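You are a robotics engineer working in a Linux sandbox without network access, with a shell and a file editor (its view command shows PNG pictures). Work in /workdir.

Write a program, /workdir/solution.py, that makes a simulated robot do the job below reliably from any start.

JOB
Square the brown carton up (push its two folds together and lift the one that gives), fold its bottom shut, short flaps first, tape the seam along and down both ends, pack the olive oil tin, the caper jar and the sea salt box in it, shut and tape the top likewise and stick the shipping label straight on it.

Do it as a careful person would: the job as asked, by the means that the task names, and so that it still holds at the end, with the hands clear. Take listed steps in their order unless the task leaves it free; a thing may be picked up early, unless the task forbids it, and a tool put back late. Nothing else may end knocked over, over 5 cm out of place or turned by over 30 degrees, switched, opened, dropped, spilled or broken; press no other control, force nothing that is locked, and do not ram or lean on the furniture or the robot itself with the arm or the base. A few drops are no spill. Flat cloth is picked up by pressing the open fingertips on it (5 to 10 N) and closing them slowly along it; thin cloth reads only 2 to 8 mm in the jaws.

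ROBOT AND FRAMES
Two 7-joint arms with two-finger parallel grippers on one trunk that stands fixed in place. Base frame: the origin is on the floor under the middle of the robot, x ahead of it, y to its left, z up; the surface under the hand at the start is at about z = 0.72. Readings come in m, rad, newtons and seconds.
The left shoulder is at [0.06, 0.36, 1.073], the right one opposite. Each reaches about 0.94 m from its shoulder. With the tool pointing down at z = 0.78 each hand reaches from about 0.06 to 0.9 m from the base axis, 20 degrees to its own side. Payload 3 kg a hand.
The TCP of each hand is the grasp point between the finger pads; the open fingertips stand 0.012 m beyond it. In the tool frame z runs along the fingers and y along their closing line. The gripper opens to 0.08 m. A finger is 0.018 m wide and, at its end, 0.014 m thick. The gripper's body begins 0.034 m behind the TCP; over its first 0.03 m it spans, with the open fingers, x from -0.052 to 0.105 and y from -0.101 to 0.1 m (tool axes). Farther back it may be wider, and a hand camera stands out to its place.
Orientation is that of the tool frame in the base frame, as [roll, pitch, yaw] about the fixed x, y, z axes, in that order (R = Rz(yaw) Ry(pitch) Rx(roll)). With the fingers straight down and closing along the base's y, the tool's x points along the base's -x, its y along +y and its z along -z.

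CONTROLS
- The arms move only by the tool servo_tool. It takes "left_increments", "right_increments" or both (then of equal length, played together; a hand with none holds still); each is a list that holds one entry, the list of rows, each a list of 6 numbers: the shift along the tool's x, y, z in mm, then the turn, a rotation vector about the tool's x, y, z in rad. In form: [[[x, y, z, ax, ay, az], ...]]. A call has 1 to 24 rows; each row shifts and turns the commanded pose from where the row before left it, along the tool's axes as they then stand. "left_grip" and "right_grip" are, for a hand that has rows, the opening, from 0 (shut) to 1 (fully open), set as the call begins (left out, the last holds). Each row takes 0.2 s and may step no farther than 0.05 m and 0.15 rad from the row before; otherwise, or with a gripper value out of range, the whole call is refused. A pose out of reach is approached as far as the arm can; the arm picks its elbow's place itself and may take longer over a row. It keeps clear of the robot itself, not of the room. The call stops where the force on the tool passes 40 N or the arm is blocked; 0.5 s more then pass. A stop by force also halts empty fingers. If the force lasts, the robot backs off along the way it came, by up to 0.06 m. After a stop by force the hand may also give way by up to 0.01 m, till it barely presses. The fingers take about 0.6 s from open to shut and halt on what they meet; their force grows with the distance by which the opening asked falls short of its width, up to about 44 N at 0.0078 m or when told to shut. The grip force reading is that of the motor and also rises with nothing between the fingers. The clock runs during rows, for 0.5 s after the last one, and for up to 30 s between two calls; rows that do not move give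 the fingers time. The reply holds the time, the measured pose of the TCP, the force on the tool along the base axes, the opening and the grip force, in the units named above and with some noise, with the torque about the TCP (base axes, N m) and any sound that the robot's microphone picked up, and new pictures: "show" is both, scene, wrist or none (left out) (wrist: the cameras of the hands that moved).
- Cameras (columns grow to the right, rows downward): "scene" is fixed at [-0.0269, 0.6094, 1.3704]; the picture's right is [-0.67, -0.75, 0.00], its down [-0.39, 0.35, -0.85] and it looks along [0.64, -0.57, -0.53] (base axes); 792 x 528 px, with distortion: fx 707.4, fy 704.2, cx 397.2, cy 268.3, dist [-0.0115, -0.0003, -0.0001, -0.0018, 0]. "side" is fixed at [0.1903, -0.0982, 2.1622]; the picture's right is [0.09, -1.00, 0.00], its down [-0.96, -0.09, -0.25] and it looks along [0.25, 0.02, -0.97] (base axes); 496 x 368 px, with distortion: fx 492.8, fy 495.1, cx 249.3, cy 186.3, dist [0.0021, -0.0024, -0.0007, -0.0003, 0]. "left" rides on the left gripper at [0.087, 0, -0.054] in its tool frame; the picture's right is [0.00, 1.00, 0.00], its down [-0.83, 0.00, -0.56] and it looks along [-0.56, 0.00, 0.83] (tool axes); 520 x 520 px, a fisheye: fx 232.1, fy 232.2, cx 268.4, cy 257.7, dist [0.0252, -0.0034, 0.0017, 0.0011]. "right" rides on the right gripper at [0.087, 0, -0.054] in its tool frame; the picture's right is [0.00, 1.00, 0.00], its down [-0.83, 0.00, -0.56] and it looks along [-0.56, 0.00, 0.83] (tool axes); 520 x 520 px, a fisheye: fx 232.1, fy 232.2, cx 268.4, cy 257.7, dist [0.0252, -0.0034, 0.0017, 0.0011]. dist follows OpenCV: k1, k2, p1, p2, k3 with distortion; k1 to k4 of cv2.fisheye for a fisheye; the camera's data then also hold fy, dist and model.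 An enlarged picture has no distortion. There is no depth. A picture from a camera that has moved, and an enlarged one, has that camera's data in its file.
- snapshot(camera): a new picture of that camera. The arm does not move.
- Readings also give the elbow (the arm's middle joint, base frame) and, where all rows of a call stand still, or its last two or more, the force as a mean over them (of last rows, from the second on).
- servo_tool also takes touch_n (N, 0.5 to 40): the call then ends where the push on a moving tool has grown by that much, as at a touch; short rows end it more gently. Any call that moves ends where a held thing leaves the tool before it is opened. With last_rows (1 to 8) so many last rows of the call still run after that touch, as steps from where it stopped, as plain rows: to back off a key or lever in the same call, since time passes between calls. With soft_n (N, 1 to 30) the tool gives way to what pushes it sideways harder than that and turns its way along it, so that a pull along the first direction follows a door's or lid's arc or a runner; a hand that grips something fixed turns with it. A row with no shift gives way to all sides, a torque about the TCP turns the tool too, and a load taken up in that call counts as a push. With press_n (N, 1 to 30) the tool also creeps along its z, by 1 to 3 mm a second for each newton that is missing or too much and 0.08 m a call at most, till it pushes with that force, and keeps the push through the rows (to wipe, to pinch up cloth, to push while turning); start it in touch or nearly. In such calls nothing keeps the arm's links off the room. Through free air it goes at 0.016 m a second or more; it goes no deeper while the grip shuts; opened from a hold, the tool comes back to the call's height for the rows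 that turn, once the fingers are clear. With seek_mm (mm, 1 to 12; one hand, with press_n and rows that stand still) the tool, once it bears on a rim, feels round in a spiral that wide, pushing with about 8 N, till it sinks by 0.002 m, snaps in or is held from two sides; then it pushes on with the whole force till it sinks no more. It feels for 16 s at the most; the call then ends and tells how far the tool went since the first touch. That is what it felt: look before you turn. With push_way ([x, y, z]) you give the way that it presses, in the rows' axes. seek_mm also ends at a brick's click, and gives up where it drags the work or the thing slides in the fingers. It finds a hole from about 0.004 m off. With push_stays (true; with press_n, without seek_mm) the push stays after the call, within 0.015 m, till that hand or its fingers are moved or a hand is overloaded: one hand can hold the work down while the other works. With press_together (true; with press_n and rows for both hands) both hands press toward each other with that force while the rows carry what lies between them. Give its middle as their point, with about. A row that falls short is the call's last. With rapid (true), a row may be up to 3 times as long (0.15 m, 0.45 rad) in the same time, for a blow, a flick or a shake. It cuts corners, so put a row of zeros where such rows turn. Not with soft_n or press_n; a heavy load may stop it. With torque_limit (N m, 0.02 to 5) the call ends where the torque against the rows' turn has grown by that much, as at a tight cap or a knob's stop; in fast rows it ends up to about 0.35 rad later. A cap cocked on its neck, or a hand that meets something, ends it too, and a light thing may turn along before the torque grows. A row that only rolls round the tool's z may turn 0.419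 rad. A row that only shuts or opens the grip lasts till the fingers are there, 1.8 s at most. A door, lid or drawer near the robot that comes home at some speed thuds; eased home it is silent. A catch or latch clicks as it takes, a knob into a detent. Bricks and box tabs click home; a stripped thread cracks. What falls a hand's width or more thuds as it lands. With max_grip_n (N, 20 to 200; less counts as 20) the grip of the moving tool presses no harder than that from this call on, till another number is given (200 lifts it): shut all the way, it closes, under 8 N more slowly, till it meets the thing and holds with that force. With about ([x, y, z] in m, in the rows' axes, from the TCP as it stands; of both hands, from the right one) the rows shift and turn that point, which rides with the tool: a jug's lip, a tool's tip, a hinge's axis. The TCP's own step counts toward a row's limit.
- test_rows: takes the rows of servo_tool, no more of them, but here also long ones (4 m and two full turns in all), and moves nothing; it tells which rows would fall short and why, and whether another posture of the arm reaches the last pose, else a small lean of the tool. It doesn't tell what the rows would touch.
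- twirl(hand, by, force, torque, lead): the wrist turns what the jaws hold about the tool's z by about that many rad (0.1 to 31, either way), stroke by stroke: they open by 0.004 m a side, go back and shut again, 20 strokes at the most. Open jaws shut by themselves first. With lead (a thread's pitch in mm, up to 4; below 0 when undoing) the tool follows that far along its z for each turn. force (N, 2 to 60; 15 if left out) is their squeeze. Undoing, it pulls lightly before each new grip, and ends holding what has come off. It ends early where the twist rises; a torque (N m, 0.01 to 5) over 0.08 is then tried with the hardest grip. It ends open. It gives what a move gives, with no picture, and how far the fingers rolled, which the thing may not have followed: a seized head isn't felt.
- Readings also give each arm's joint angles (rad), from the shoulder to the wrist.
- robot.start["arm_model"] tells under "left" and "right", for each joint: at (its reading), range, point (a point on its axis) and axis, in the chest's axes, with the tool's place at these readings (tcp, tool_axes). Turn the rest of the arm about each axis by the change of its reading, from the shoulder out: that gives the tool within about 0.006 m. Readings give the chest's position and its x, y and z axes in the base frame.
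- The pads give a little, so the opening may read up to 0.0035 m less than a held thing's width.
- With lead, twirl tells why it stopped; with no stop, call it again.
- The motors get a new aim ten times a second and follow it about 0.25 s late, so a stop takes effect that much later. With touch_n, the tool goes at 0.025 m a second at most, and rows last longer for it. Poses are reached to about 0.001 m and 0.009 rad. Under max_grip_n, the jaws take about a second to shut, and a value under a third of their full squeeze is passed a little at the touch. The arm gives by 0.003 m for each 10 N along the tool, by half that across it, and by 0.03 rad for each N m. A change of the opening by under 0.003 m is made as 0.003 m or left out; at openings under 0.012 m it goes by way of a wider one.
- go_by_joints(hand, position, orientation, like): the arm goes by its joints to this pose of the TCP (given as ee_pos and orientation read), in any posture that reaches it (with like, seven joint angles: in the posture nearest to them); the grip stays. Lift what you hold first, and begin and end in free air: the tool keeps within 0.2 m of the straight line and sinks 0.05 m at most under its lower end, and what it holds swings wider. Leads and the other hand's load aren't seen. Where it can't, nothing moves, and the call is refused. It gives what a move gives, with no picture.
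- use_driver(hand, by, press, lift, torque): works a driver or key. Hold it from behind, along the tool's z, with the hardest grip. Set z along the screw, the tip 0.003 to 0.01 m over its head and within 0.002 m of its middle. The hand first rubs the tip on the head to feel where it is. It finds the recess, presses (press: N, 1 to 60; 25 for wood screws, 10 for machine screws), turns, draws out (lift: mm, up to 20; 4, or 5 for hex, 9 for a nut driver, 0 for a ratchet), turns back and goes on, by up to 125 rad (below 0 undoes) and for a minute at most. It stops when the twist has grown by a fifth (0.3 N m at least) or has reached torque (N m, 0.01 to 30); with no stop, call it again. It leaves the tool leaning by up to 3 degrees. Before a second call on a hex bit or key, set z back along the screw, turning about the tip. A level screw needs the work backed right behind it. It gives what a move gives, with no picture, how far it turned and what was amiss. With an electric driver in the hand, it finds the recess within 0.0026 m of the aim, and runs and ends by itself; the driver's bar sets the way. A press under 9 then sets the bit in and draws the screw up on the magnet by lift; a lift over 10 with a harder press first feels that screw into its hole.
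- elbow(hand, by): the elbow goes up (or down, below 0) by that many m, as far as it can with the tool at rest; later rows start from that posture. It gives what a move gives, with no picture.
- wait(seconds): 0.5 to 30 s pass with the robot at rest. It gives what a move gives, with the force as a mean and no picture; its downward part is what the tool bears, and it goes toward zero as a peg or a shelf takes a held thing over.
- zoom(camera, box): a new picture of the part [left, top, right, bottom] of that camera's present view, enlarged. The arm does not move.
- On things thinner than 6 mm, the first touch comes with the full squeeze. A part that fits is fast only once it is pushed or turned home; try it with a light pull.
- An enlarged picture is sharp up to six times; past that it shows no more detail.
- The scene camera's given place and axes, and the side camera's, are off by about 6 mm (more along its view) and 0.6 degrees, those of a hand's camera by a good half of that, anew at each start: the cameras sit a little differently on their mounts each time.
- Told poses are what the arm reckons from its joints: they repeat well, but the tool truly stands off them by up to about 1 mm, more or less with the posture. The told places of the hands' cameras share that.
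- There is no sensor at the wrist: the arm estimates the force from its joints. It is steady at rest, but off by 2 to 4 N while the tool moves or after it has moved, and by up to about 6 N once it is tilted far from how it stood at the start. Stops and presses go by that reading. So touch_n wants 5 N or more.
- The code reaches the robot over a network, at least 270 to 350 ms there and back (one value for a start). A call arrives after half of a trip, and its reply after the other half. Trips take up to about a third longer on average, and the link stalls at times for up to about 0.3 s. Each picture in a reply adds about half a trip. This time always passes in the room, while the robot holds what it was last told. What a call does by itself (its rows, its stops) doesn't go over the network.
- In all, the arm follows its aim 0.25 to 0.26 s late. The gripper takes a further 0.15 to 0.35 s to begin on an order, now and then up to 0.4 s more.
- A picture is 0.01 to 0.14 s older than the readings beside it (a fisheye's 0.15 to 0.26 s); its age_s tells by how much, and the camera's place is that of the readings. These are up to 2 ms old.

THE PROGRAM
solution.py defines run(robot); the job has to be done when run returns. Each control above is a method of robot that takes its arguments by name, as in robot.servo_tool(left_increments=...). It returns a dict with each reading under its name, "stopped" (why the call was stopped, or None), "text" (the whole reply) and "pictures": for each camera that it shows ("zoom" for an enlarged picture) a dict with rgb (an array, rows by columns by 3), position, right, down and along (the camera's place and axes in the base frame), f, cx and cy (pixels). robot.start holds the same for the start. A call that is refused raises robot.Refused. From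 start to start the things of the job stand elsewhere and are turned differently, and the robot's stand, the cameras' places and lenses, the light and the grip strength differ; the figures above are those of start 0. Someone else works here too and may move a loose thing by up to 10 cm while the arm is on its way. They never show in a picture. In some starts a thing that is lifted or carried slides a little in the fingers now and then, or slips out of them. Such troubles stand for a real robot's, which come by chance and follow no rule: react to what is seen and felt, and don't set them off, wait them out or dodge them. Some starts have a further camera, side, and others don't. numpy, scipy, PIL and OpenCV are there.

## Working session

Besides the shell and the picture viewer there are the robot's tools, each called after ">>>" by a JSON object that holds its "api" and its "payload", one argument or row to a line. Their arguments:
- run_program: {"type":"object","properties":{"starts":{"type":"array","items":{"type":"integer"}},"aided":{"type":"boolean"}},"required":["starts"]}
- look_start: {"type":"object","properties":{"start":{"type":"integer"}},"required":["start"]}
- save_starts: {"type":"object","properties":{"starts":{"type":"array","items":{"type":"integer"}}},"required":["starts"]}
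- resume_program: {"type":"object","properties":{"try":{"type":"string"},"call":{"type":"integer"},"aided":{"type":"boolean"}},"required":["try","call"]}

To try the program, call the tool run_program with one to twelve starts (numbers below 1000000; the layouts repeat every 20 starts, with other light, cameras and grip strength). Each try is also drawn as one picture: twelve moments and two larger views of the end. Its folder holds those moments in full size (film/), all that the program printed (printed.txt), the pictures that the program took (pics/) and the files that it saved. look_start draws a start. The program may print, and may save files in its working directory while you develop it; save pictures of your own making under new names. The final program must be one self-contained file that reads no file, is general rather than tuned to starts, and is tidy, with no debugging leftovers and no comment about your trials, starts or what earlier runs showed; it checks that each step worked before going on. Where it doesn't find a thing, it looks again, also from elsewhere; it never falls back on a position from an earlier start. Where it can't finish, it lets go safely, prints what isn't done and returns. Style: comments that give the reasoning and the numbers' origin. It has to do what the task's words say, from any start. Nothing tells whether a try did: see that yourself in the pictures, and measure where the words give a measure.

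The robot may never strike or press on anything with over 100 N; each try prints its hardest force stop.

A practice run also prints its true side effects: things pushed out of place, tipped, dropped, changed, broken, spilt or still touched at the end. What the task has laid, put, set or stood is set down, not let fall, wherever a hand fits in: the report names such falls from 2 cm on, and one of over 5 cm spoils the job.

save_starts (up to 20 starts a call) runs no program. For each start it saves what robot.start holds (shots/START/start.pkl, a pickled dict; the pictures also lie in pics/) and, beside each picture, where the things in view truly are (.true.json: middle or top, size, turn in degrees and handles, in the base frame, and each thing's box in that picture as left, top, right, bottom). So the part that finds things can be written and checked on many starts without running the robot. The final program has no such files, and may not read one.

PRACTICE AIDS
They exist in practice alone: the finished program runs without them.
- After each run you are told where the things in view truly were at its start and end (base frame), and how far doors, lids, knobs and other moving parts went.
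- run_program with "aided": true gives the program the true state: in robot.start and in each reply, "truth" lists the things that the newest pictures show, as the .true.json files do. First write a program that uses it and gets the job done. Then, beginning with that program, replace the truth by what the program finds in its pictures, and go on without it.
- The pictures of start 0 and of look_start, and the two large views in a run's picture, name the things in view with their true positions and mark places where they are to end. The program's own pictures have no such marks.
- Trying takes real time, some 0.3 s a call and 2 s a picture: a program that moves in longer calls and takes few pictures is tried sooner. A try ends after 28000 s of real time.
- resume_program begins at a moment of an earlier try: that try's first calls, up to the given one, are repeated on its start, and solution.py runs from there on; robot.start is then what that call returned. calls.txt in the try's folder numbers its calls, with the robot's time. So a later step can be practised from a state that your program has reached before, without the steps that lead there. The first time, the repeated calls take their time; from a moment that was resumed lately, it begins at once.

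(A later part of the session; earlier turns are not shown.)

>>> {"api": "run_program", "payload": {
  "starts": [12,13,14,15,16,17,18,19,30],
  "aided": true
}}

```text
start 12: the program ran to its end; ended at 6 s after 2 calls; force stops 0; side effects: none; picture: runs/041_start12/film.png
truly, at the start (base frame, m): brown carton middle [0.407, -0.107, 0.722], turned -105.0 degrees; olive oil tin middle [0.447, 0.099, 0.74], turned -6.0 degrees; brown carton inside top [0.364, -0.096, 0.793], turned -105.0 degrees; caper jar middle [0.635, 0.132, 0.753], turned -163.0 degrees; sea salt box middle [0.415, 0.229, 0.74], turned 17.0 degrees; shipping label middle [0.612, 0.018, 0.795], turned -97.0 degrees; brown carton left top flap middle [0.496, -0.095, 0.728], turned to 0.0 degrees (shut 90.0, open 0.0); brown carton front top flap middle [0.491, -0.13, 0.722], turned to 0.0 degrees (shut 90.0, open 0.0); oil cruet middle [0.583, 0.39, 0.767], turned -90.0 degrees; yellow stopper middle [0.583, 0.315, 0.733], turned -90.0 degrees; blue lid middle [0.498, 0.315, 0.732], turned -90.0 degrees; brown carton back top flap middle [0.454, -0.265, 0.731], turned to 0.0 degrees (shut 90.0, open 0.0); salt pot middle [0.498, 0.39, 0.743], turned -90.0 degrees; brown carton left wall middle [0.417, -0.073, 0.728], turned to 2.0 degrees (shut 90.0, open 0.0); label feeder middle [0.638, 0.015, 0.757], turned -97.0 degrees; green lid middle [0.413, 0.315, 0.732], turned -90.0 degrees
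truly, at the end (base frame, m): brown carton middle [0.407, -0.107, 0.722], turned -105.0 degrees; olive oil tin middle [0.447, 0.099, 0.74], turned -6.0 degrees; brown carton inside top [0.364, -0.096, 0.793], turned -105.0 degrees; caper jar middle [0.635, 0.132, 0.753], turned -163.0 degrees; sea salt box middle [0.415, 0.229, 0.74], turned 17.0 degrees; shipping label middle [0.612, 0.018, 0.795], turned -97.0 degrees; label feeder middle [0.638, 0.015, 0.757], turned -97.0 degrees; carton leaflet middle [0.814, -0.293, 0.853], turned -85.0 degrees; red tape gun middle [0.52, -0.404, 0.749], turned 13.0 degrees; brown carton left top flap middle [0.496, -0.095, 0.728], turned to 0.0 degrees (shut 90.0, open 0.0); brown carton back top flap middle [0.454, -0.265, 0.731], turned to 0.0 degrees (shut 90.0, open 0.0); brown carton front top flap middle [0.491, -0.13, 0.722], turned to 0.0 degrees (shut 90.0, open 0.0); brown carton left wall middle [0.417, -0.073, 0.728], turned to 2.0 degrees (shut 90.0, open 0.0); brown carton back wall middle [0.371, -0.242, 0.731], turned to 178.0 degrees (shut 90.0, open 0.0)
truly, parts that move: brown carton left top flap turns from 90 (shut) to 0 (open) degrees: 0 at the start, 0 to 0 on the way, 0 at the end; brown carton front top flap turns from 90 (shut) to 0 (open) degrees: 0 at the start, 0 to 0 on the way, 0 at the end; brown carton back top flap turns from 90 (shut) to 0 (open) degrees: 0 at the start, 0 to 0 on the way, 0 at the end; brown carton left wall turns from 90 (shut) to 0 (open) degrees: 2 at the start, 2 to 2 on the way, 2 at the end; brown carton back wall turns from 90 (shut) to 0 (open) degrees: 178 at the start, 178 to 178 on the way, 178 at the end

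start 13: the program ran to its end; ended at 5 s after 2 calls; force stops 0; side effects: none; picture: runs/041_start13/film.png
truly, at the start (base frame, m): brown carton middle [0.468, -0.088, 0.722], turned -77.0 degrees; olive oil tin middle [0.428, 0.14, 0.74], turned 78.0 degrees; brown carton inside top [0.424, -0.098, 0.793], turned -77.0 degrees; caper jar middle [0.62, 0.172, 0.753], turned -176.0 degrees; sea salt box middle [0.518, 0.117, 0.74], turned -82.0 degrees; shipping label middle [0.705, -0.035, 0.795], turned -78.0 degrees; brown carton back top flap middle [0.584, -0.204, 0.731], turned to 0.0 degrees (shut 90.0, open 0.0); brown carton back wall middle [0.5, -0.224, 0.731], turned to 178.0 degrees (shut 90.0, open 0.0); red tape gun middle [0.591, -0.417, 0.749], turned 11.0 degrees; blue lid middle [0.598, 0.315, 0.732], turned -90.0 degrees; yellow stopper middle [0.683, 0.315, 0.733], turned -90.0 degrees; label feeder middle [0.731, -0.029, 0.757], turned -78.0 degrees; brown carton front top flap middle [0.552, -0.068, 0.722], turned to 0.0 degrees (shut 90.0, open 0.0); green lid middle [0.513, 0.315, 0.732], turned -90.0 degrees; oil cruet middle [0.683, 0.39, 0.767], turned -90.0 degrees; salt pot middle [0.598, 0.39, 0.743], turned -90.0 degrees
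truly, at the end (base frame, m): brown carton middle [0.468, -0.088, 0.722], turned -77.0 degrees; olive oil tin middle [0.428, 0.14, 0.74], turned 78.0 degrees; brown carton inside top [0.424, -0.098, 0.793], turned -77.0 degrees; caper jar middle [0.62, 0.172, 0.753], turned -176.0 degrees; sea salt box middle [0.518, 0.117, 0.74], turned -82.0 degrees; shipping label middle [0.705, -0.035, 0.795], turned -78.0 degrees; red tape gun middle [0.591, -0.417, 0.749], turned 11.0 degrees; label feeder middle [0.731, -0.029, 0.757], turned -78.0 degrees; brown carton left top flap middle [0.54, -0.035, 0.728], turned to 0.0 degrees (shut 90.0, open 0.0); brown carton front top flap middle [0.552, -0.068, 0.722], turned to 0.0 degrees (shut 90.0, open 0.0); brown carton back top flap middle [0.584, -0.204, 0.731], turned to 0.0 degrees (shut 90.0, open 0.0); brown carton left wall middle [0.459, -0.054, 0.728], turned to 2.0 degrees (shut 90.0, open 0.0); brown carton back wall middle [0.5, -0.224, 0.731], turned to 178.0 degrees (shut 90.0, open 0.0); carton leaflet middle [0.92, -0.29, 0.853], turned -90.0 degrees; brown carton back bottom flap middle [0.416, -0.244, 0.731], turned to 0.0 degrees (shut 90.0, open 0.0); brown carton left bottom flap middle [0.379, -0.073, 0.728], turned to 0.0 degrees (shut 90.0, open 0.0)
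truly, parts that move: brown carton back top flap turns from 90 (shut) to 0 (open) degrees: 0 at the start, 0 to 0 on the way, 0 at the end; brown carton back wall turns from 90 (shut) to 0 (open) degrees: 178 at the start, 178 to 178 on the way, 178 at the end; brown carton front top flap turns from 90 (shut) to 0 (open) degrees: 0 at the start, 0 to 0 on the way, 0 at the end; brown carton left top flap turns from 90 (shut) to 0 (open) degrees: 0 at the start, 0 to 0 on the way, 0 at the end; brown carton left wall turns from 90 (shut) to 0 (open) degrees: 2 at the start, 2 to 2 on the way, 2 at the end; brown carton back bottom flap turns from 90 (shut) to 0 (open) degrees: 0 at the start, 0 to 0 on the way, 0 at the end; brown carton left bottom flap turns from 90 (shut) to 0 (open) degrees: 0 at the start, 0 to 0 on the way, 0 at the end

start 14: the program ran to its end; ended at 5 s after 2 calls; force stops 0; side effects: none; picture: runs/041_start14/film.png
truly, at the start (base frame, m): brown carton middle [0.484, -0.116, 0.722], turned -90.0 degrees; olive oil tin middle [0.385, 0.138, 0.74], turned -69.0 degrees; brown carton inside top [0.439, -0.116, 0.793], turned -90.0 degrees; caper jar middle [0.311, -0.001, 0.753], turned 151.0 degrees; sea salt box middle [0.618, 0.133, 0.74], turned 62.0 degrees; shipping label middle [0.669, -0.01, 0.795], turned -77.0 degrees; brown carton back top flap middle [0.571, -0.255, 0.731], turned to 0.0 degrees (shut 90.0, open 0.0); brown carton right top flap middle [0.567, -0.29, 0.724], turned to -0.0 degrees (shut 90.0, open 0.0); brown carton back wall middle [0.485, -0.255, 0.731], turned to 178.0 degrees (shut 90.0, open 0.0); brown carton right wall middle [0.485, -0.291, 0.724], turned to 2.0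 degrees (shut 90.0, open 0.0); carton leaflet middle [0.76, -0.351, 0.853], turned -91.0 degrees; red tape gun middle [0.479, -0.462, 0.749], turned 11.0 degrees; yellow stopper middle [0.583, 0.265, 0.733], turned -90.0 degrees; oil cruet middle [0.583, 0.34, 0.767], turned -90.0 degrees; brown carton right bottom flap middle [0.402, -0.291, 0.724], turned to -0.0 degrees (shut 90.0, open 0.0); brown carton back bottom flap middle [0.398, -0.256, 0.731], turned to 0.0 degrees (shut 90.0, open 0.0)
truly, at the end (base frame, m): olive oil tin middle [0.385, 0.138, 0.74], turned -69.0 degrees; brown carton inside top [0.439, -0.116, 0.793], turned -90.0 degrees; caper jar middle [0.311, -0.001, 0.753], turned 151.0 degrees; sea salt box middle [0.618, 0.133, 0.74], turned 62.0 degrees; shipping label middle [0.669, -0.01, 0.795], turned -77.0 degrees; carton leaflet middle [0.76, -0.351, 0.853], turned -91.0 degrees; label feeder middle [0.695, -0.004, 0.757], turned -77.0 degrees; red tape gun middle [0.479, -0.462, 0.749], turned 11.0 degrees; brown carton right top flap middle [0.567, -0.29, 0.724], turned to -0.0 degrees (shut 90.0, open 0.0); brown carton back top flap middle [0.571, -0.255, 0.731], turned to 0.0 degrees (shut 90.0, open 0.0); brown carton left top flap middle [0.566, -0.08, 0.728], turned to 0.0 degrees (shut 90.0, open 0.0); brown carton front top flap middle [0.57, -0.115, 0.722], turned to 0.0 degrees (shut 90.0, open 0.0); brown carton right wall middle [0.485, -0.291, 0.724], turned to 2.0 degrees (shut 90.0, open 0.0); brown carton back wall middle [0.485, -0.255, 0.731], turned to 178.0 degrees (shut 90.0, open 0.0); brown carton left wall middle [0.484, -0.08, 0.728], turned to 2.0 degrees (shut 90.0, open 0.0); brown carton right bottom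 flap middle [0.402, -0.291, 0.724], turned to -0.0 degrees (shut 90.0, open 0.0)
truly, parts that move: brown carton back top flap turns from 90 (shut) to 0 (open) degrees: 0 at the start, 0 to 0 on the way, 0 at the end; brown carton right top flap turns from 90 (shut) to 0 (open) degrees: -0 at the start, -0 to -0 on the way, -0 at the end; brown carton back wall turns from 90 (shut) to 0 (open) degrees: 178 at the start, 178 to 178 on the way, 178 at the end; brown carton right wall turns from 90 (shut) to 0 (open) degrees: 2 at the start, 2 to 2 on the way, 2 at the end; brown carton right bottom flap turns from 90 (shut) to 0 (open) degrees: -0 at the start, -0 to -0 on the way, -0 at the end; brown carton back bottom flap turns from 90 (shut) to 0 (open) degrees: 0 at the start, 0 to 0 on the way, 0 at the end; brown carton left top flap turns from 90 (shut) to 0 (open) degrees: 0 at the start, 0 to 0 on the way, 0 at the end; brown carton front top flap turns from 90 (shut) to 0 (open) degrees: 0 at the start, 0 to 0 on the way, 0 at the end

start 15: the program ran to its end; ended at 5 s after 2 calls; force stops 0; side effects: none; picture: runs/041_start15/film.png
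truly, at the start (base frame, m): brown carton middle [0.549, -0.057, 0.722], turned -105.0 degrees; olive oil tin middle [0.543, 0.179, 0.74], turned -160.0 degrees; brown carton inside top [0.506, -0.045, 0.793], turned -105.0 degrees; caper jar middle [0.679, 0.097, 0.753], turned 161.0 degrees; sea salt box middle [0.836, 0.061, 0.74], turned -172.0 degrees; shipping label middle [0.753, -0.163, 0.795], turned -70.0 degrees; black lid middle [0.478, 0.265, 0.732], turned -90.0 degrees; pepper pot middle [0.478, 0.34, 0.743], turned -90.0 degrees; brown carton back wall middle [0.511, -0.192, 0.731], turned to 178.0 degrees (shut 90.0, open 0.0); green lid middle [0.563, 0.265, 0.732], turned -90.0 degrees; oregano pot middle [0.563, 0.34, 0.743], turned -90.0 degrees; brown carton back bottom flap middle [0.428, -0.169, 0.731], turned to 0.0 degrees (shut 90.0, open 0.0); brown carton right wall middle [0.502, -0.226, 0.724], turned to 2.0 degrees (shut 90.0, open 0.0); brown carton right bottom flap middle [0.422, -0.204, 0.724], turned to -0.0 degrees (shut 90.0, open 0.0); brown carton back top flap middle [0.594, -0.215, 0.731], turned to 0.0 degrees (shut 90.0, open 0.0); brown carton right top flap middle [0.581, -0.248, 0.724], turned to -0.0 degrees (shut 90.0, open 0.0)
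truly, at the end (base frame, m): olive oil tin middle [0.543, 0.179, 0.74], turned -160.0 degrees; brown carton inside top [0.506, -0.045, 0.793], turned -105.0 degrees; caper jar middle [0.679, 0.097, 0.753], turned 161.0 degrees; sea salt box middle [0.836, 0.061, 0.74], turned -172.0 degrees; shipping label middle [0.753, -0.163, 0.795], turned -70.0 degrees; red tape gun middle [0.619, -0.42, 0.749], turned 9.0 degrees; brown carton left top flap middle [0.637, -0.045, 0.728], turned to 0.0 degrees (shut 90.0, open 0.0); brown carton left wall middle [0.558, -0.023, 0.728], turned to 2.0 degrees (shut 90.0, open 0.0); brown carton front top flap middle [0.632, -0.08, 0.722], turned to 0.0 degrees (shut 90.0, open 0.0); brown carton right top flap middle [0.581, -0.248, 0.724], turned to -0.0 degrees (shut 90.0, open 0.0); brown carton left bottom flap middle [0.478, -0.001, 0.728], turned to 0.0 degrees (shut 90.0, open 0.0); brown carton back top flap middle [0.594, -0.215, 0.731], turned to 0.0 degrees (shut 90.0, open 0.0); brown carton front bottom flap middle [0.465, -0.034, 0.722], turned to 0.0 degrees (shut 90.0, open 0.0); brown carton right wall middle [0.502, -0.226, 0.724], turned to 2.0 degrees (shut 90.0, open 0.0); label feeder middle [0.777, -0.154, 0.757], turned -70.0 degrees; brown carton back wall middle [0.511, -0.192, 0.731], turned to 178.0 degrees (shut 90.0, open 0.0)
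truly, parts that move: brown carton back wall turns from 90 (shut) to 0 (open) degrees: 178 at the start, 178 to 178 on the way, 178 at the end; brown carton back bottom flap turns from 90 (shut) to 0 (open) degrees: 0 at the start, 0 to 0 on the way, 0 at the end; brown carton right wall turns from 90 (shut) to 0 (open) degrees: 2 at the start, 2 to 2 on the way, 2 at the end; brown carton right bottom flap turns from 90 (shut) to 0 (open) degrees: -0 at the start, -0 to -0 on the way, -0 at the end; brown carton back top flap turns from 90 (shut) to 0 (open) degrees: 0 at the start, 0 to 0 on the way, 0 at the end; brown carton right top flap turns from 90 (shut) to 0 (open) degrees: -0 at the start, -0 to -0 on the way, -0 at the end; brown carton left top flap turns from 90 (shut) to 0 (open) degrees: 0 at the start, 0 to 0 on the way, 0 at the end; brown carton left wall turns from 90 (shut) to 0 (open) degrees: 2 at the start, 2 to 2 on the way, 2 at the end

start 16: the program ran to its end; ended at 5 s after 2 calls; force stops 0; side effects: none; picture: runs/041_start16/film.png
truly, at the start (base frame, m): brown carton middle [0.446, -0.229, 0.722], turned -87.0 degrees; olive oil tin middle [0.398, -0.017, 0.74], turned -57.0 degrees; brown carton inside top [0.402, -0.232, 0.793], turned -87.0 degrees; caper jar middle [0.521, -0.054, 0.753], turned -48.0 degrees; sea salt box middle [0.545, 0.041, 0.74], turned 94.0 degrees; shipping label middle [0.666, -0.083, 0.795], turned -110.0 degrees; green lid middle [0.463, 0.165, 0.732], turned -90.0 degrees; blue lid middle [0.548, 0.165, 0.732], turned -90.0 degrees; brown carton back bottom flap middle [0.368, -0.374, 0.731], turned to 0.0 degrees (shut 90.0, open 0.0); brown carton back wall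 middle [0.455, -0.369, 0.731], turned to 178.0 degrees (shut 90.0, open 0.0); black lid middle [0.378, 0.165, 0.732], turned -90.0 degrees; brown carton right bottom flap middle [0.374, -0.409, 0.724], turned to -0.0 degrees (shut 90.0, open 0.0); oregano pot middle [0.463, 0.24, 0.743], turned -90.0 degrees; brown carton right wall middle [0.457, -0.404, 0.724], turned to 2.0 degrees (shut 90.0, open 0.0); brown carton front bottom flap middle [0.36, -0.234, 0.722], turned to 0.0 degrees (shut 90.0, open 0.0); salt pot middle [0.548, 0.24, 0.743], turned -90.0 degrees
truly, at the end (base frame, m): brown carton middle [0.446, -0.229, 0.722], turned -87.0 degrees; olive oil tin middle [0.398, -0.017, 0.74], turned -57.0 degrees; brown carton inside top [0.402, -0.232, 0.793], turned -87.0 degrees; caper jar middle [0.521, -0.054, 0.753], turned -48.0 degrees; sea salt box middle [0.545, 0.041, 0.74], turned 94.0 degrees; shipping label middle [0.666, -0.083, 0.795], turned -110.0 degrees; label feeder middle [0.69, -0.092, 0.757], turned -110.0 degrees; brown carton back top flap middle [0.541, -0.364, 0.731], turned to 0.0 degrees (shut 90.0, open 0.0); brown carton right top flap middle [0.539, -0.399, 0.724], turned to -0.0 degrees (shut 90.0, open 0.0); yellow stopper middle [0.633, 0.165, 0.733], turned -90.0 degrees; carton leaflet middle [0.874, -0.419, 0.853], turned -93.0 degrees; brown carton back wall middle [0.455, -0.369, 0.731], turned to 178.0 degrees (shut 90.0, open 0.0); blue lid middle [0.548, 0.165, 0.732], turned -90.0 degrees; red tape gun middle [0.559, -0.566, 0.749], turned 8.0 degrees; oil cruet middle [0.633, 0.24, 0.767], turned -90.0 degrees; brown carton front top flap middle [0.533, -0.224, 0.722], turned to 0.0 degrees (shut 90.0, open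 0.0)
truly, parts that move: brown carton back bottom flap turns from 90 (shut) to 0 (open) degrees: 0 at the start, 0 to 0 on the way, 0 at the end; brown carton back wall turns from 90 (shut) to 0 (open) degrees: 178 at the start, 178 to 178 on the way, 178 at the end; brown carton right bottom flap turns from 90 (shut) to 0 (open) degrees: -0 at the start, -0 to -0 on the way, -0 at the end; brown carton right wall turns from 90 (shut) to 0 (open) degrees: 2 at the start, 2 to 2 on the way, 2 at the end; brown carton front bottom flap turns from 90 (shut) to 0 (open) degrees: 0 at the start, 0 to 0 on the way, 0 at the end; brown carton back top flap turns from 90 (shut) to 0 (open) degrees: 0 at the start, 0 to 0 on the way, 0 at the end; brown carton right top flap turns from 90 (shut) to 0 (open) degrees: -0 at the start, -0 to -0 on the way, -0 at the end; brown carton front top flap turns from 90 (shut) to 0 (open) degrees: 0 at the start, 0 to 0 on the way, 0 at the end

start 17: the program ran to its end; ended at 5 s after 2 calls; force stops 0; side effects: none; picture: runs/041_start17/film.png
truly, at the start (base frame, m): brown carton middle [0.487, -0.196, 0.722], turned -123.0 degrees; olive oil tin middle [0.383, 0.035, 0.74], turned -125.0 degrees; brown carton inside top [0.45, -0.172, 0.793], turned -123.0 degrees; caper jar middle [0.539, -0.012, 0.753], turned 19.0 degrees; sea salt box middle [0.648, 0.044, 0.74], turned -102.0 degrees; shipping label middle [0.743, -0.061, 0.795], turned -85.0 degrees; yellow stopper middle [0.633, 0.215, 0.733], turned -90.0 degrees; brown carton back top flap middle [0.483, -0.36, 0.731], turned to 0.0 degrees (shut 90.0, open 0.0); oil cruet middle [0.633, 0.29, 0.767], turned -90.0 degrees; red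 tape gun middle [0.483, -0.507, 0.749], turned 10.0 degrees; brown carton right top flap middle [0.461, -0.387, 0.724], turned to -0.0 degrees (shut 90.0, open 0.0); brown carton back wall middle [0.411, -0.313, 0.731], turned to 178.0 degrees (shut 90.0, open 0.0); blue lid middle [0.548, 0.215, 0.732], turned -90.0 degrees; brown carton right wall middle [0.392, -0.343, 0.724], turned to 2.0 degrees (shut 90.0, open 0.0); label feeder middle [0.769, -0.059, 0.757], turned -85.0 degrees; salt pot middle [0.548, 0.29, 0.743], turned -90.0 degrees
truly, at the end (base frame, m): brown carton middle [0.487, -0.196, 0.722], turned -123.0 degrees; olive oil tin middle [0.383, 0.035, 0.74], turned -125.0 degrees; brown carton inside top [0.45, -0.172, 0.793], turned -123.0 degrees; caper jar middle [0.539, -0.012, 0.753], turned 19.0 degrees; sea salt box middle [0.648, 0.044, 0.74], turned -102.0 degrees; shipping label middle [0.743, -0.061, 0.795], turned -85.0 degrees; carton leaflet middle [0.851, -0.386, 0.853], turned -99.0 degrees; label feeder middle [0.769, -0.059, 0.757], turned -85.0 degrees; brown carton back top flap middle [0.483, -0.36, 0.731], turned to 0.0 degrees (shut 90.0, open 0.0); red tape gun middle [0.483, -0.507, 0.749], turned 10.0 degrees; brown carton front top flap middle [0.56, -0.243, 0.722], turned to 0.0 degrees (shut 90.0, open 0.0); brown carton left top flap middle [0.575, -0.211, 0.728], turned to 0.0 degrees (shut 90.0, open 0.0); brown carton right top flap middle [0.461, -0.387, 0.724], turned to -0.0 degrees (shut 90.0, open 0.0); yellow stopper middle [0.633, 0.215, 0.733], turned -90.0 degrees; blue lid middle [0.548, 0.215, 0.732], turned -90.0 degrees; brown carton back wall middle [0.411, -0.313, 0.731], turned to 178.0 degrees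 (shut 90.0, open 0.0)
truly, parts that move: brown carton back top flap turns from 90 (shut) to 0 (open) degrees: 0 at the start, 0 to 0 on the way, 0 at the end; brown carton right top flap turns from 90 (shut) to 0 (open) degrees: -0 at the start, -0 to -0 on the way, -0 at the end; brown carton back wall turns from 90 (shut) to 0 (open) degrees: 178 at the start, 178 to 178 on the way, 178 at the end; brown carton right wall turns from 90 (shut) to 0 (open) degrees: 2 at the start, 2 to 2 on the way, 2 at the end; brown carton front top flap turns from 90 (shut) to 0 (open) degrees: 0 at the start, 0 to 0 on the way, 0 at the end; brown carton left top flap turns from 90 (shut) to 0 (open) degrees: 0 at the start, 0 to 0 on the way, 0 at the end

start 18: the program ran to its end; ended at 5 s after 2 calls; force stops 0; side effects: none; picture: runs/041_start18/film.png
truly, at the start (base frame, m): brown carton middle [0.416, -0.123, 0.722], turned -92.0 degrees; olive oil tin middle [0.368, 0.081, 0.74], turned 61.0 degrees; brown carton inside top [0.372, -0.121, 0.793], turned -92.0 degrees; caper jar middle [0.513, 0.087, 0.753], turned 38.0 degrees; sea salt box middle [0.616, 0.091, 0.74], turned -162.0 degrees; shipping label middle [0.647, -0.029, 0.795], turned -95.0 degrees; carton leaflet middle [0.792, -0.326, 0.853], turned -91.0 degrees; brown carton back top flap middle [0.498, -0.265, 0.731], turned to 0.0 degrees (shut 90.0, open 0.0); yellow stopper middle [0.583, 0.265, 0.733], turned -90.0 degrees; blue lid middle [0.498, 0.265, 0.732], turned -90.0 degrees; brown carton right top flap middle [0.492, -0.3, 0.724], turned to -0.0 degrees (shut 90.0, open 0.0); oil cruet middle [0.583, 0.34, 0.767], turned -90.0 degrees; salt pot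 middle [0.498, 0.34, 0.743], turned -90.0 degrees; brown carton front top flap middle [0.503, -0.126, 0.722], turned to 0.0 degrees (shut 90.0, open 0.0); green lid middle [0.413, 0.265, 0.732], turned -90.0 degrees; label feeder middle [0.673, -0.032, 0.757], turned -95.0 degrees
truly, at the end (base frame, m): brown carton middle [0.416, -0.123, 0.722], turned -92.0 degrees; olive oil tin middle [0.368, 0.081, 0.74], turned 61.0 degrees; brown carton inside top [0.372, -0.121, 0.793], turned -92.0 degrees; caper jar middle [0.513, 0.087, 0.753], turned 38.0 degrees; sea salt box middle [0.616, 0.091, 0.74], turned -162.0 degrees; shipping label middle [0.647, -0.029, 0.795], turned -95.0 degrees; carton leaflet middle [0.792, -0.326, 0.853], turned -91.0 degrees; label feeder middle [0.673, -0.032, 0.757], turned -95.0 degrees; red tape gun middle [0.481, -0.463, 0.749], turned 10.0 degrees; brown carton back top flap middle [0.498, -0.265, 0.731], turned to 0.0 degrees (shut 90.0, open 0.0); brown carton right top flap middle [0.492, -0.3, 0.724], turned to -0.0 degrees (shut 90.0, open 0.0); brown carton left top flap middle [0.5, -0.09, 0.728], turned to 0.0 degrees (shut 90.0, open 0.0); brown carton front top flap middle [0.503, -0.126, 0.722], turned to 0.0 degrees (shut 90.0, open 0.0); brown carton right wall middle [0.41, -0.298, 0.724], turned to 2.0 degrees (shut 90.0, open 0.0); brown carton back wall middle [0.411, -0.262, 0.731], turned to 178.0 degrees (shut 90.0, open 0.0); brown carton left wall middle [0.418, -0.087, 0.728], turned to 2.0 degrees (shut 90.0, open 0.0)
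truly, parts that move: brown carton back top flap turns from 90 (shut) to 0 (open) degrees: 0 at the start, 0 to 0 on the way, 0 at the end; brown carton right top flap turns from 90 (shut) to 0 (open) degrees: -0 at the start, -0 to -0 on the way, -0 at the end; brown carton front top flap turns from 90 (shut) to 0 (open) degrees: 0 at the start, 0 to 0 on the way, 0 at the end; brown carton left top flap turns from 90 (shut) to 0 (open) degrees: 0 at the start, 0 to 0 on the way, 0 at the end; brown carton right wall turns from 90 (shut) to 0 (open) degrees: 2 at the start, 2 to 2 on the way, 2 at the end; brown carton back wall turns from 90 (shut) to 0 (open) degrees: 178 at the start, 178 to 178 on the way, 178 at the end; brown carton left wall turns from 90 (shut) to 0 (open) degrees: 2 at the start, 2 to 2 on the way, 2 at the end

start 19: the program ran to its end; ended at 5 s after 2 calls; force stops 0; side effects: none; picture: runs/041_start19/film.png
truly, at the start (base frame, m): brown carton middle [0.547, -0.127, 0.722], turned -88.0 degrees; olive oil tin middle [0.511, 0.083, 0.74], turned -105.0 degrees; brown carton inside top [0.502, -0.128, 0.793], turned -88.0 degrees; caper jar middle [0.617, 0.115, 0.753], turned -128.0 degrees; sea salt box middle [0.771, 0.122, 0.74], turned 164.0 degrees; shipping label middle [0.763, -0.112, 0.795], turned -107.0 degrees; brown carton back bottom flap middle [0.464, -0.269, 0.731], turned to 0.0 degrees (shut 90.0, open 0.0); brown carton back wall middle [0.551, -0.267, 0.731], turned to 178.0 degrees (shut 90.0, open 0.0); brown carton right wall middle [0.552, -0.302, 0.724], turned to 2.0 degrees (shut 90.0, open 0.0); brown carton back top flap middle [0.637, -0.265, 0.731], turned to 0.0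 degrees (shut 90.0, open 0.0); brown carton front bottom flap middle [0.461, -0.129, 0.722], turned to 0.0 degrees (shut 90.0, open 0.0); brown carton left bottom flap middle [0.464, -0.094, 0.728], turned to 0.0 degrees (shut 90.0, open 0.0); brown carton left wall middle [0.546, -0.092, 0.728], turned to 2.0 degrees (shut 90.0, open 0.0); brown carton front top flap middle [0.633, -0.125, 0.722], turned to 0.0 degrees (shut 90.0, open 0.0); red tape gun middle [0.594, -0.463, 0.749], turned 8.0 degrees; brown carton left top flap middle [0.628, -0.09, 0.728], turned to 0.0 degrees (shut 90.0, open 0.0)
truly, at the end (base frame, m): brown carton middle [0.547, -0.127, 0.722], turned -88.0 degrees; olive oil tin middle [0.511, 0.083, 0.74], turned -105.0 degrees; brown carton inside top [0.502, -0.128, 0.793], turned -88.0 degrees; caper jar middle [0.617, 0.115, 0.753], turned -128.0 degrees; sea salt box middle [0.771, 0.122, 0.74], turned 164.0 degrees; shipping label middle [0.763, -0.112, 0.795], turned -107.0 degrees; red tape gun middle [0.594, -0.463, 0.749], turned 8.0 degrees; brown carton back top flap middle [0.637, -0.265, 0.731], turned to 0.0 degrees (shut 90.0, open 0.0); brown carton right wall middle [0.552, -0.302, 0.724], turned to 2.0 degrees (shut 90.0, open 0.0); brown carton back wall middle [0.551, -0.267, 0.731], turned to 178.0 degrees (shut 90.0, open 0.0); brown carton left top flap middle [0.628, -0.09, 0.728], turned to 0.0 degrees (shut 90.0, open 0.0); brown carton left wall middle [0.546, -0.092, 0.728], turned to 2.0 degrees (shut 90.0, open 0.0); brown carton front top flap middle [0.633, -0.125, 0.722], turned to 0.0 degrees (shut 90.0, open 0.0); label feeder middle [0.788, -0.119, 0.757], turned -107.0 degrees; brown carton back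 bottom flap middle [0.464, -0.269, 0.731], turned to 0.0 degrees (shut 90.0, open 0.0); brown carton left bottom flap middle [0.464, -0.094, 0.728], turned to 0.0 degrees (shut 90.0, open 0.0)
truly, parts that move: brown carton back bottom flap turns from 90 (shut) to 0 (open) degrees: 0 at the start, 0 to 0 on the way, 0 at the end; brown carton back wall turns from 90 (shut) to 0 (open) degrees: 178 at the start, 178 to 178 on the way, 178 at the end; brown carton right wall turns from 90 (shut) to 0 (open) degrees: 2 at the start, 2 to 2 on the way, 2 at the end; brown carton back top flap turns from 90 (shut) to 0 (open) degrees: 0 at the start, 0 to 0 on the way, 0 at the end; brown carton front bottom flap turns from 90 (shut) to 0 (open) degrees: 0 at the start, 0 to 0 on the way, 0 at the end; brown carton left bottom flap turns from 90 (shut) to 0 (open) degrees: 0 at the start, 0 to 0 on the way, 0 at the end; brown carton left wall turns from 90 (shut) to 0 (open) degrees: 2 at the start, 2 to 2 on the way, 2 at the end; brown carton front top flap turns from 90 (shut) to 0 (open) degrees: 0 at the start, 0 to 0 on the way, 0 at the end

start 30: the program ran to its end; ended at 5 s after 2 calls; force stops 0; side effects: none; picture: runs/041_start30/film.png
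truly, at the start (base frame, m): brown carton middle [0.37, -0.022, 0.722], turned -97.0 degrees; olive oil tin middle [0.323, 0.198, 0.74], turned -58.0 degrees; brown carton inside top [0.325, -0.017, 0.793], turned -97.0 degrees; caper jar middle [0.515, 0.251, 0.753], turned 34.0 degrees; sea salt box middle [0.532, 0.127, 0.74], turned 140.0 degrees; shipping label middle [0.607, -0.014, 0.795], turned -85.0 degrees; green lid middle [0.413, 0.365, 0.732], turned -90.0 degrees; blue lid middle [0.498, 0.365, 0.732], turned -90.0 degrees; oregano pot middle [0.413, 0.44, 0.743], turned -90.0 degrees; salt pot middle [0.498, 0.44, 0.743], turned -90.0 degrees; yellow stopper middle [0.583, 0.365, 0.733], turned -90.0 degrees; oil cruet middle [0.583, 0.44, 0.767], turned -90.0 degrees; black lid middle [0.328, 0.365, 0.732], turned -90.0 degrees; carton leaflet middle [0.819, -0.252, 0.853], turned -89.0 degrees; pepper pot middle [0.328, 0.44, 0.743], turned -90.0 degrees; red tape gun middle [0.44, -0.367, 0.749], turned 13.0 degrees
truly, at the end (base frame, m): olive oil tin middle [0.323, 0.198, 0.74], turned -58.0 degrees; brown carton inside top [0.325, -0.017, 0.793], turned -97.0 degrees; caper jar middle [0.515, 0.251, 0.753], turned 34.0 degrees; sea salt box middle [0.532, 0.127, 0.74], turned 140.0 degrees; shipping label middle [0.607, -0.014, 0.795], turned -85.0 degrees; label feeder middle [0.633, -0.012, 0.757], turned -85.0 degrees; carton leaflet middle [0.819, -0.252, 0.853], turned -89.0 degrees; red tape gun middle [0.44, -0.367, 0.749], turned 13.0 degrees; brown carton left top flap middle [0.456, 0.002, 0.728], turned to 0.0 degrees (shut 90.0, open 0.0); brown carton front top flap middle [0.455, -0.033, 0.722], turned to 0.0 degrees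 (shut 90.0, open 0.0); brown carton left wall middle [0.374, 0.012, 0.728], turned to 2.0 degrees (shut 90.0, open 0.0); brown carton right top flap middle [0.43, -0.206, 0.724], turned to -0.0 degrees (shut 90.0, open 0.0); brown carton back top flap middle [0.438, -0.172, 0.731], turned to 0.0 degrees (shut 90.0, open 0.0)
truly, parts that move: brown carton left top flap turns from 90 (shut) to 0 (open) degrees: 0 at the start, 0 to 0 on the way, 0 at the end; brown carton front top flap turns from 90 (shut) to 0 (open) degrees: 0 at the start, 0 to 0 on the way, 0 at the end; brown carton left wall turns from 90 (shut) to 0 (open) degrees: 2 at the start, 2 to 2 on the way, 2 at the end; brown carton right top flap turns from 90 (shut) to 0 (open) degrees: -0 at the start, -0 to -0 on the way, -0 at the end; brown carton back top flap turns from 90 (shut) to 0 (open) degrees: 0 at the start, 0 to 0 on the way, 0 at the end
```

```bash
cd /workdir; ls -d runs/* | tail -21 | tr '\n' ' '
```

```text
runs/040_start0 runs/040_start1 runs/040_start10 runs/040_start11 runs/040_start2 runs/040_start3 runs/040_start4 runs/040_start5 runs/040_start6 runs/040_start7 runs/040_start8 runs/040_start9 runs/041_start12 runs/041_start13 runs/041_start14 runs/041_start15 runs/041_start16 runs/041_start17 runs/041_start18 runs/041_start19 runs/041_start30 
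```

```bash
cd /workdir; ls; ls dev runs
```

```text
dev
pics
runs
shots
solution.py
start0
dev:
L
M
aik.py
col.py
e1.py
e10.py
e11.py
e12.py
e13.py
e14.py
e15.py
e16.py
e17.py
e18.py
e19.py
e2.py
e20.py
e21.py
e22.py
e23.py
e24.py
e25.py
e26.py
e27.py
e28.py
e29.py
e3.py
e30.py
e31.py
e4.py
e5.py
e6.py
e7.py
e8.py
e9.py
kin.py
lib0.py
lib1.py
mk.sh
s1.py
s2.py
s3.py
s4.py
s5.py
s6.py
tab.py

runs:
002_start2
003_start0
004_start5
005_start5
006_start5
007_start6
008_start6
009_start6
010_start6
011_start6
012_start5
013_start5
014_start5
015_start5
016_start5
017_start5
018_start5
019_start5
020_start5
021_start5
022_start5
023_start5
024_start5
025_start5
026_start5
027_start5
028_start5
029_start5
030_start5
031_start5
032_start5
033_start5
034_start5
035_start5
036_start5
037_start5
038_start5
039_start5
040_start0
040_start1
040_start10
040_start11
040_start2
040_start3
040_start4
040_start5
040_start6
040_start7
040_start8
040_start9
041_start12
041_start13
041_start14
041_start15
041_start16
041_start17
041_start18
041_start19
041_start30
```

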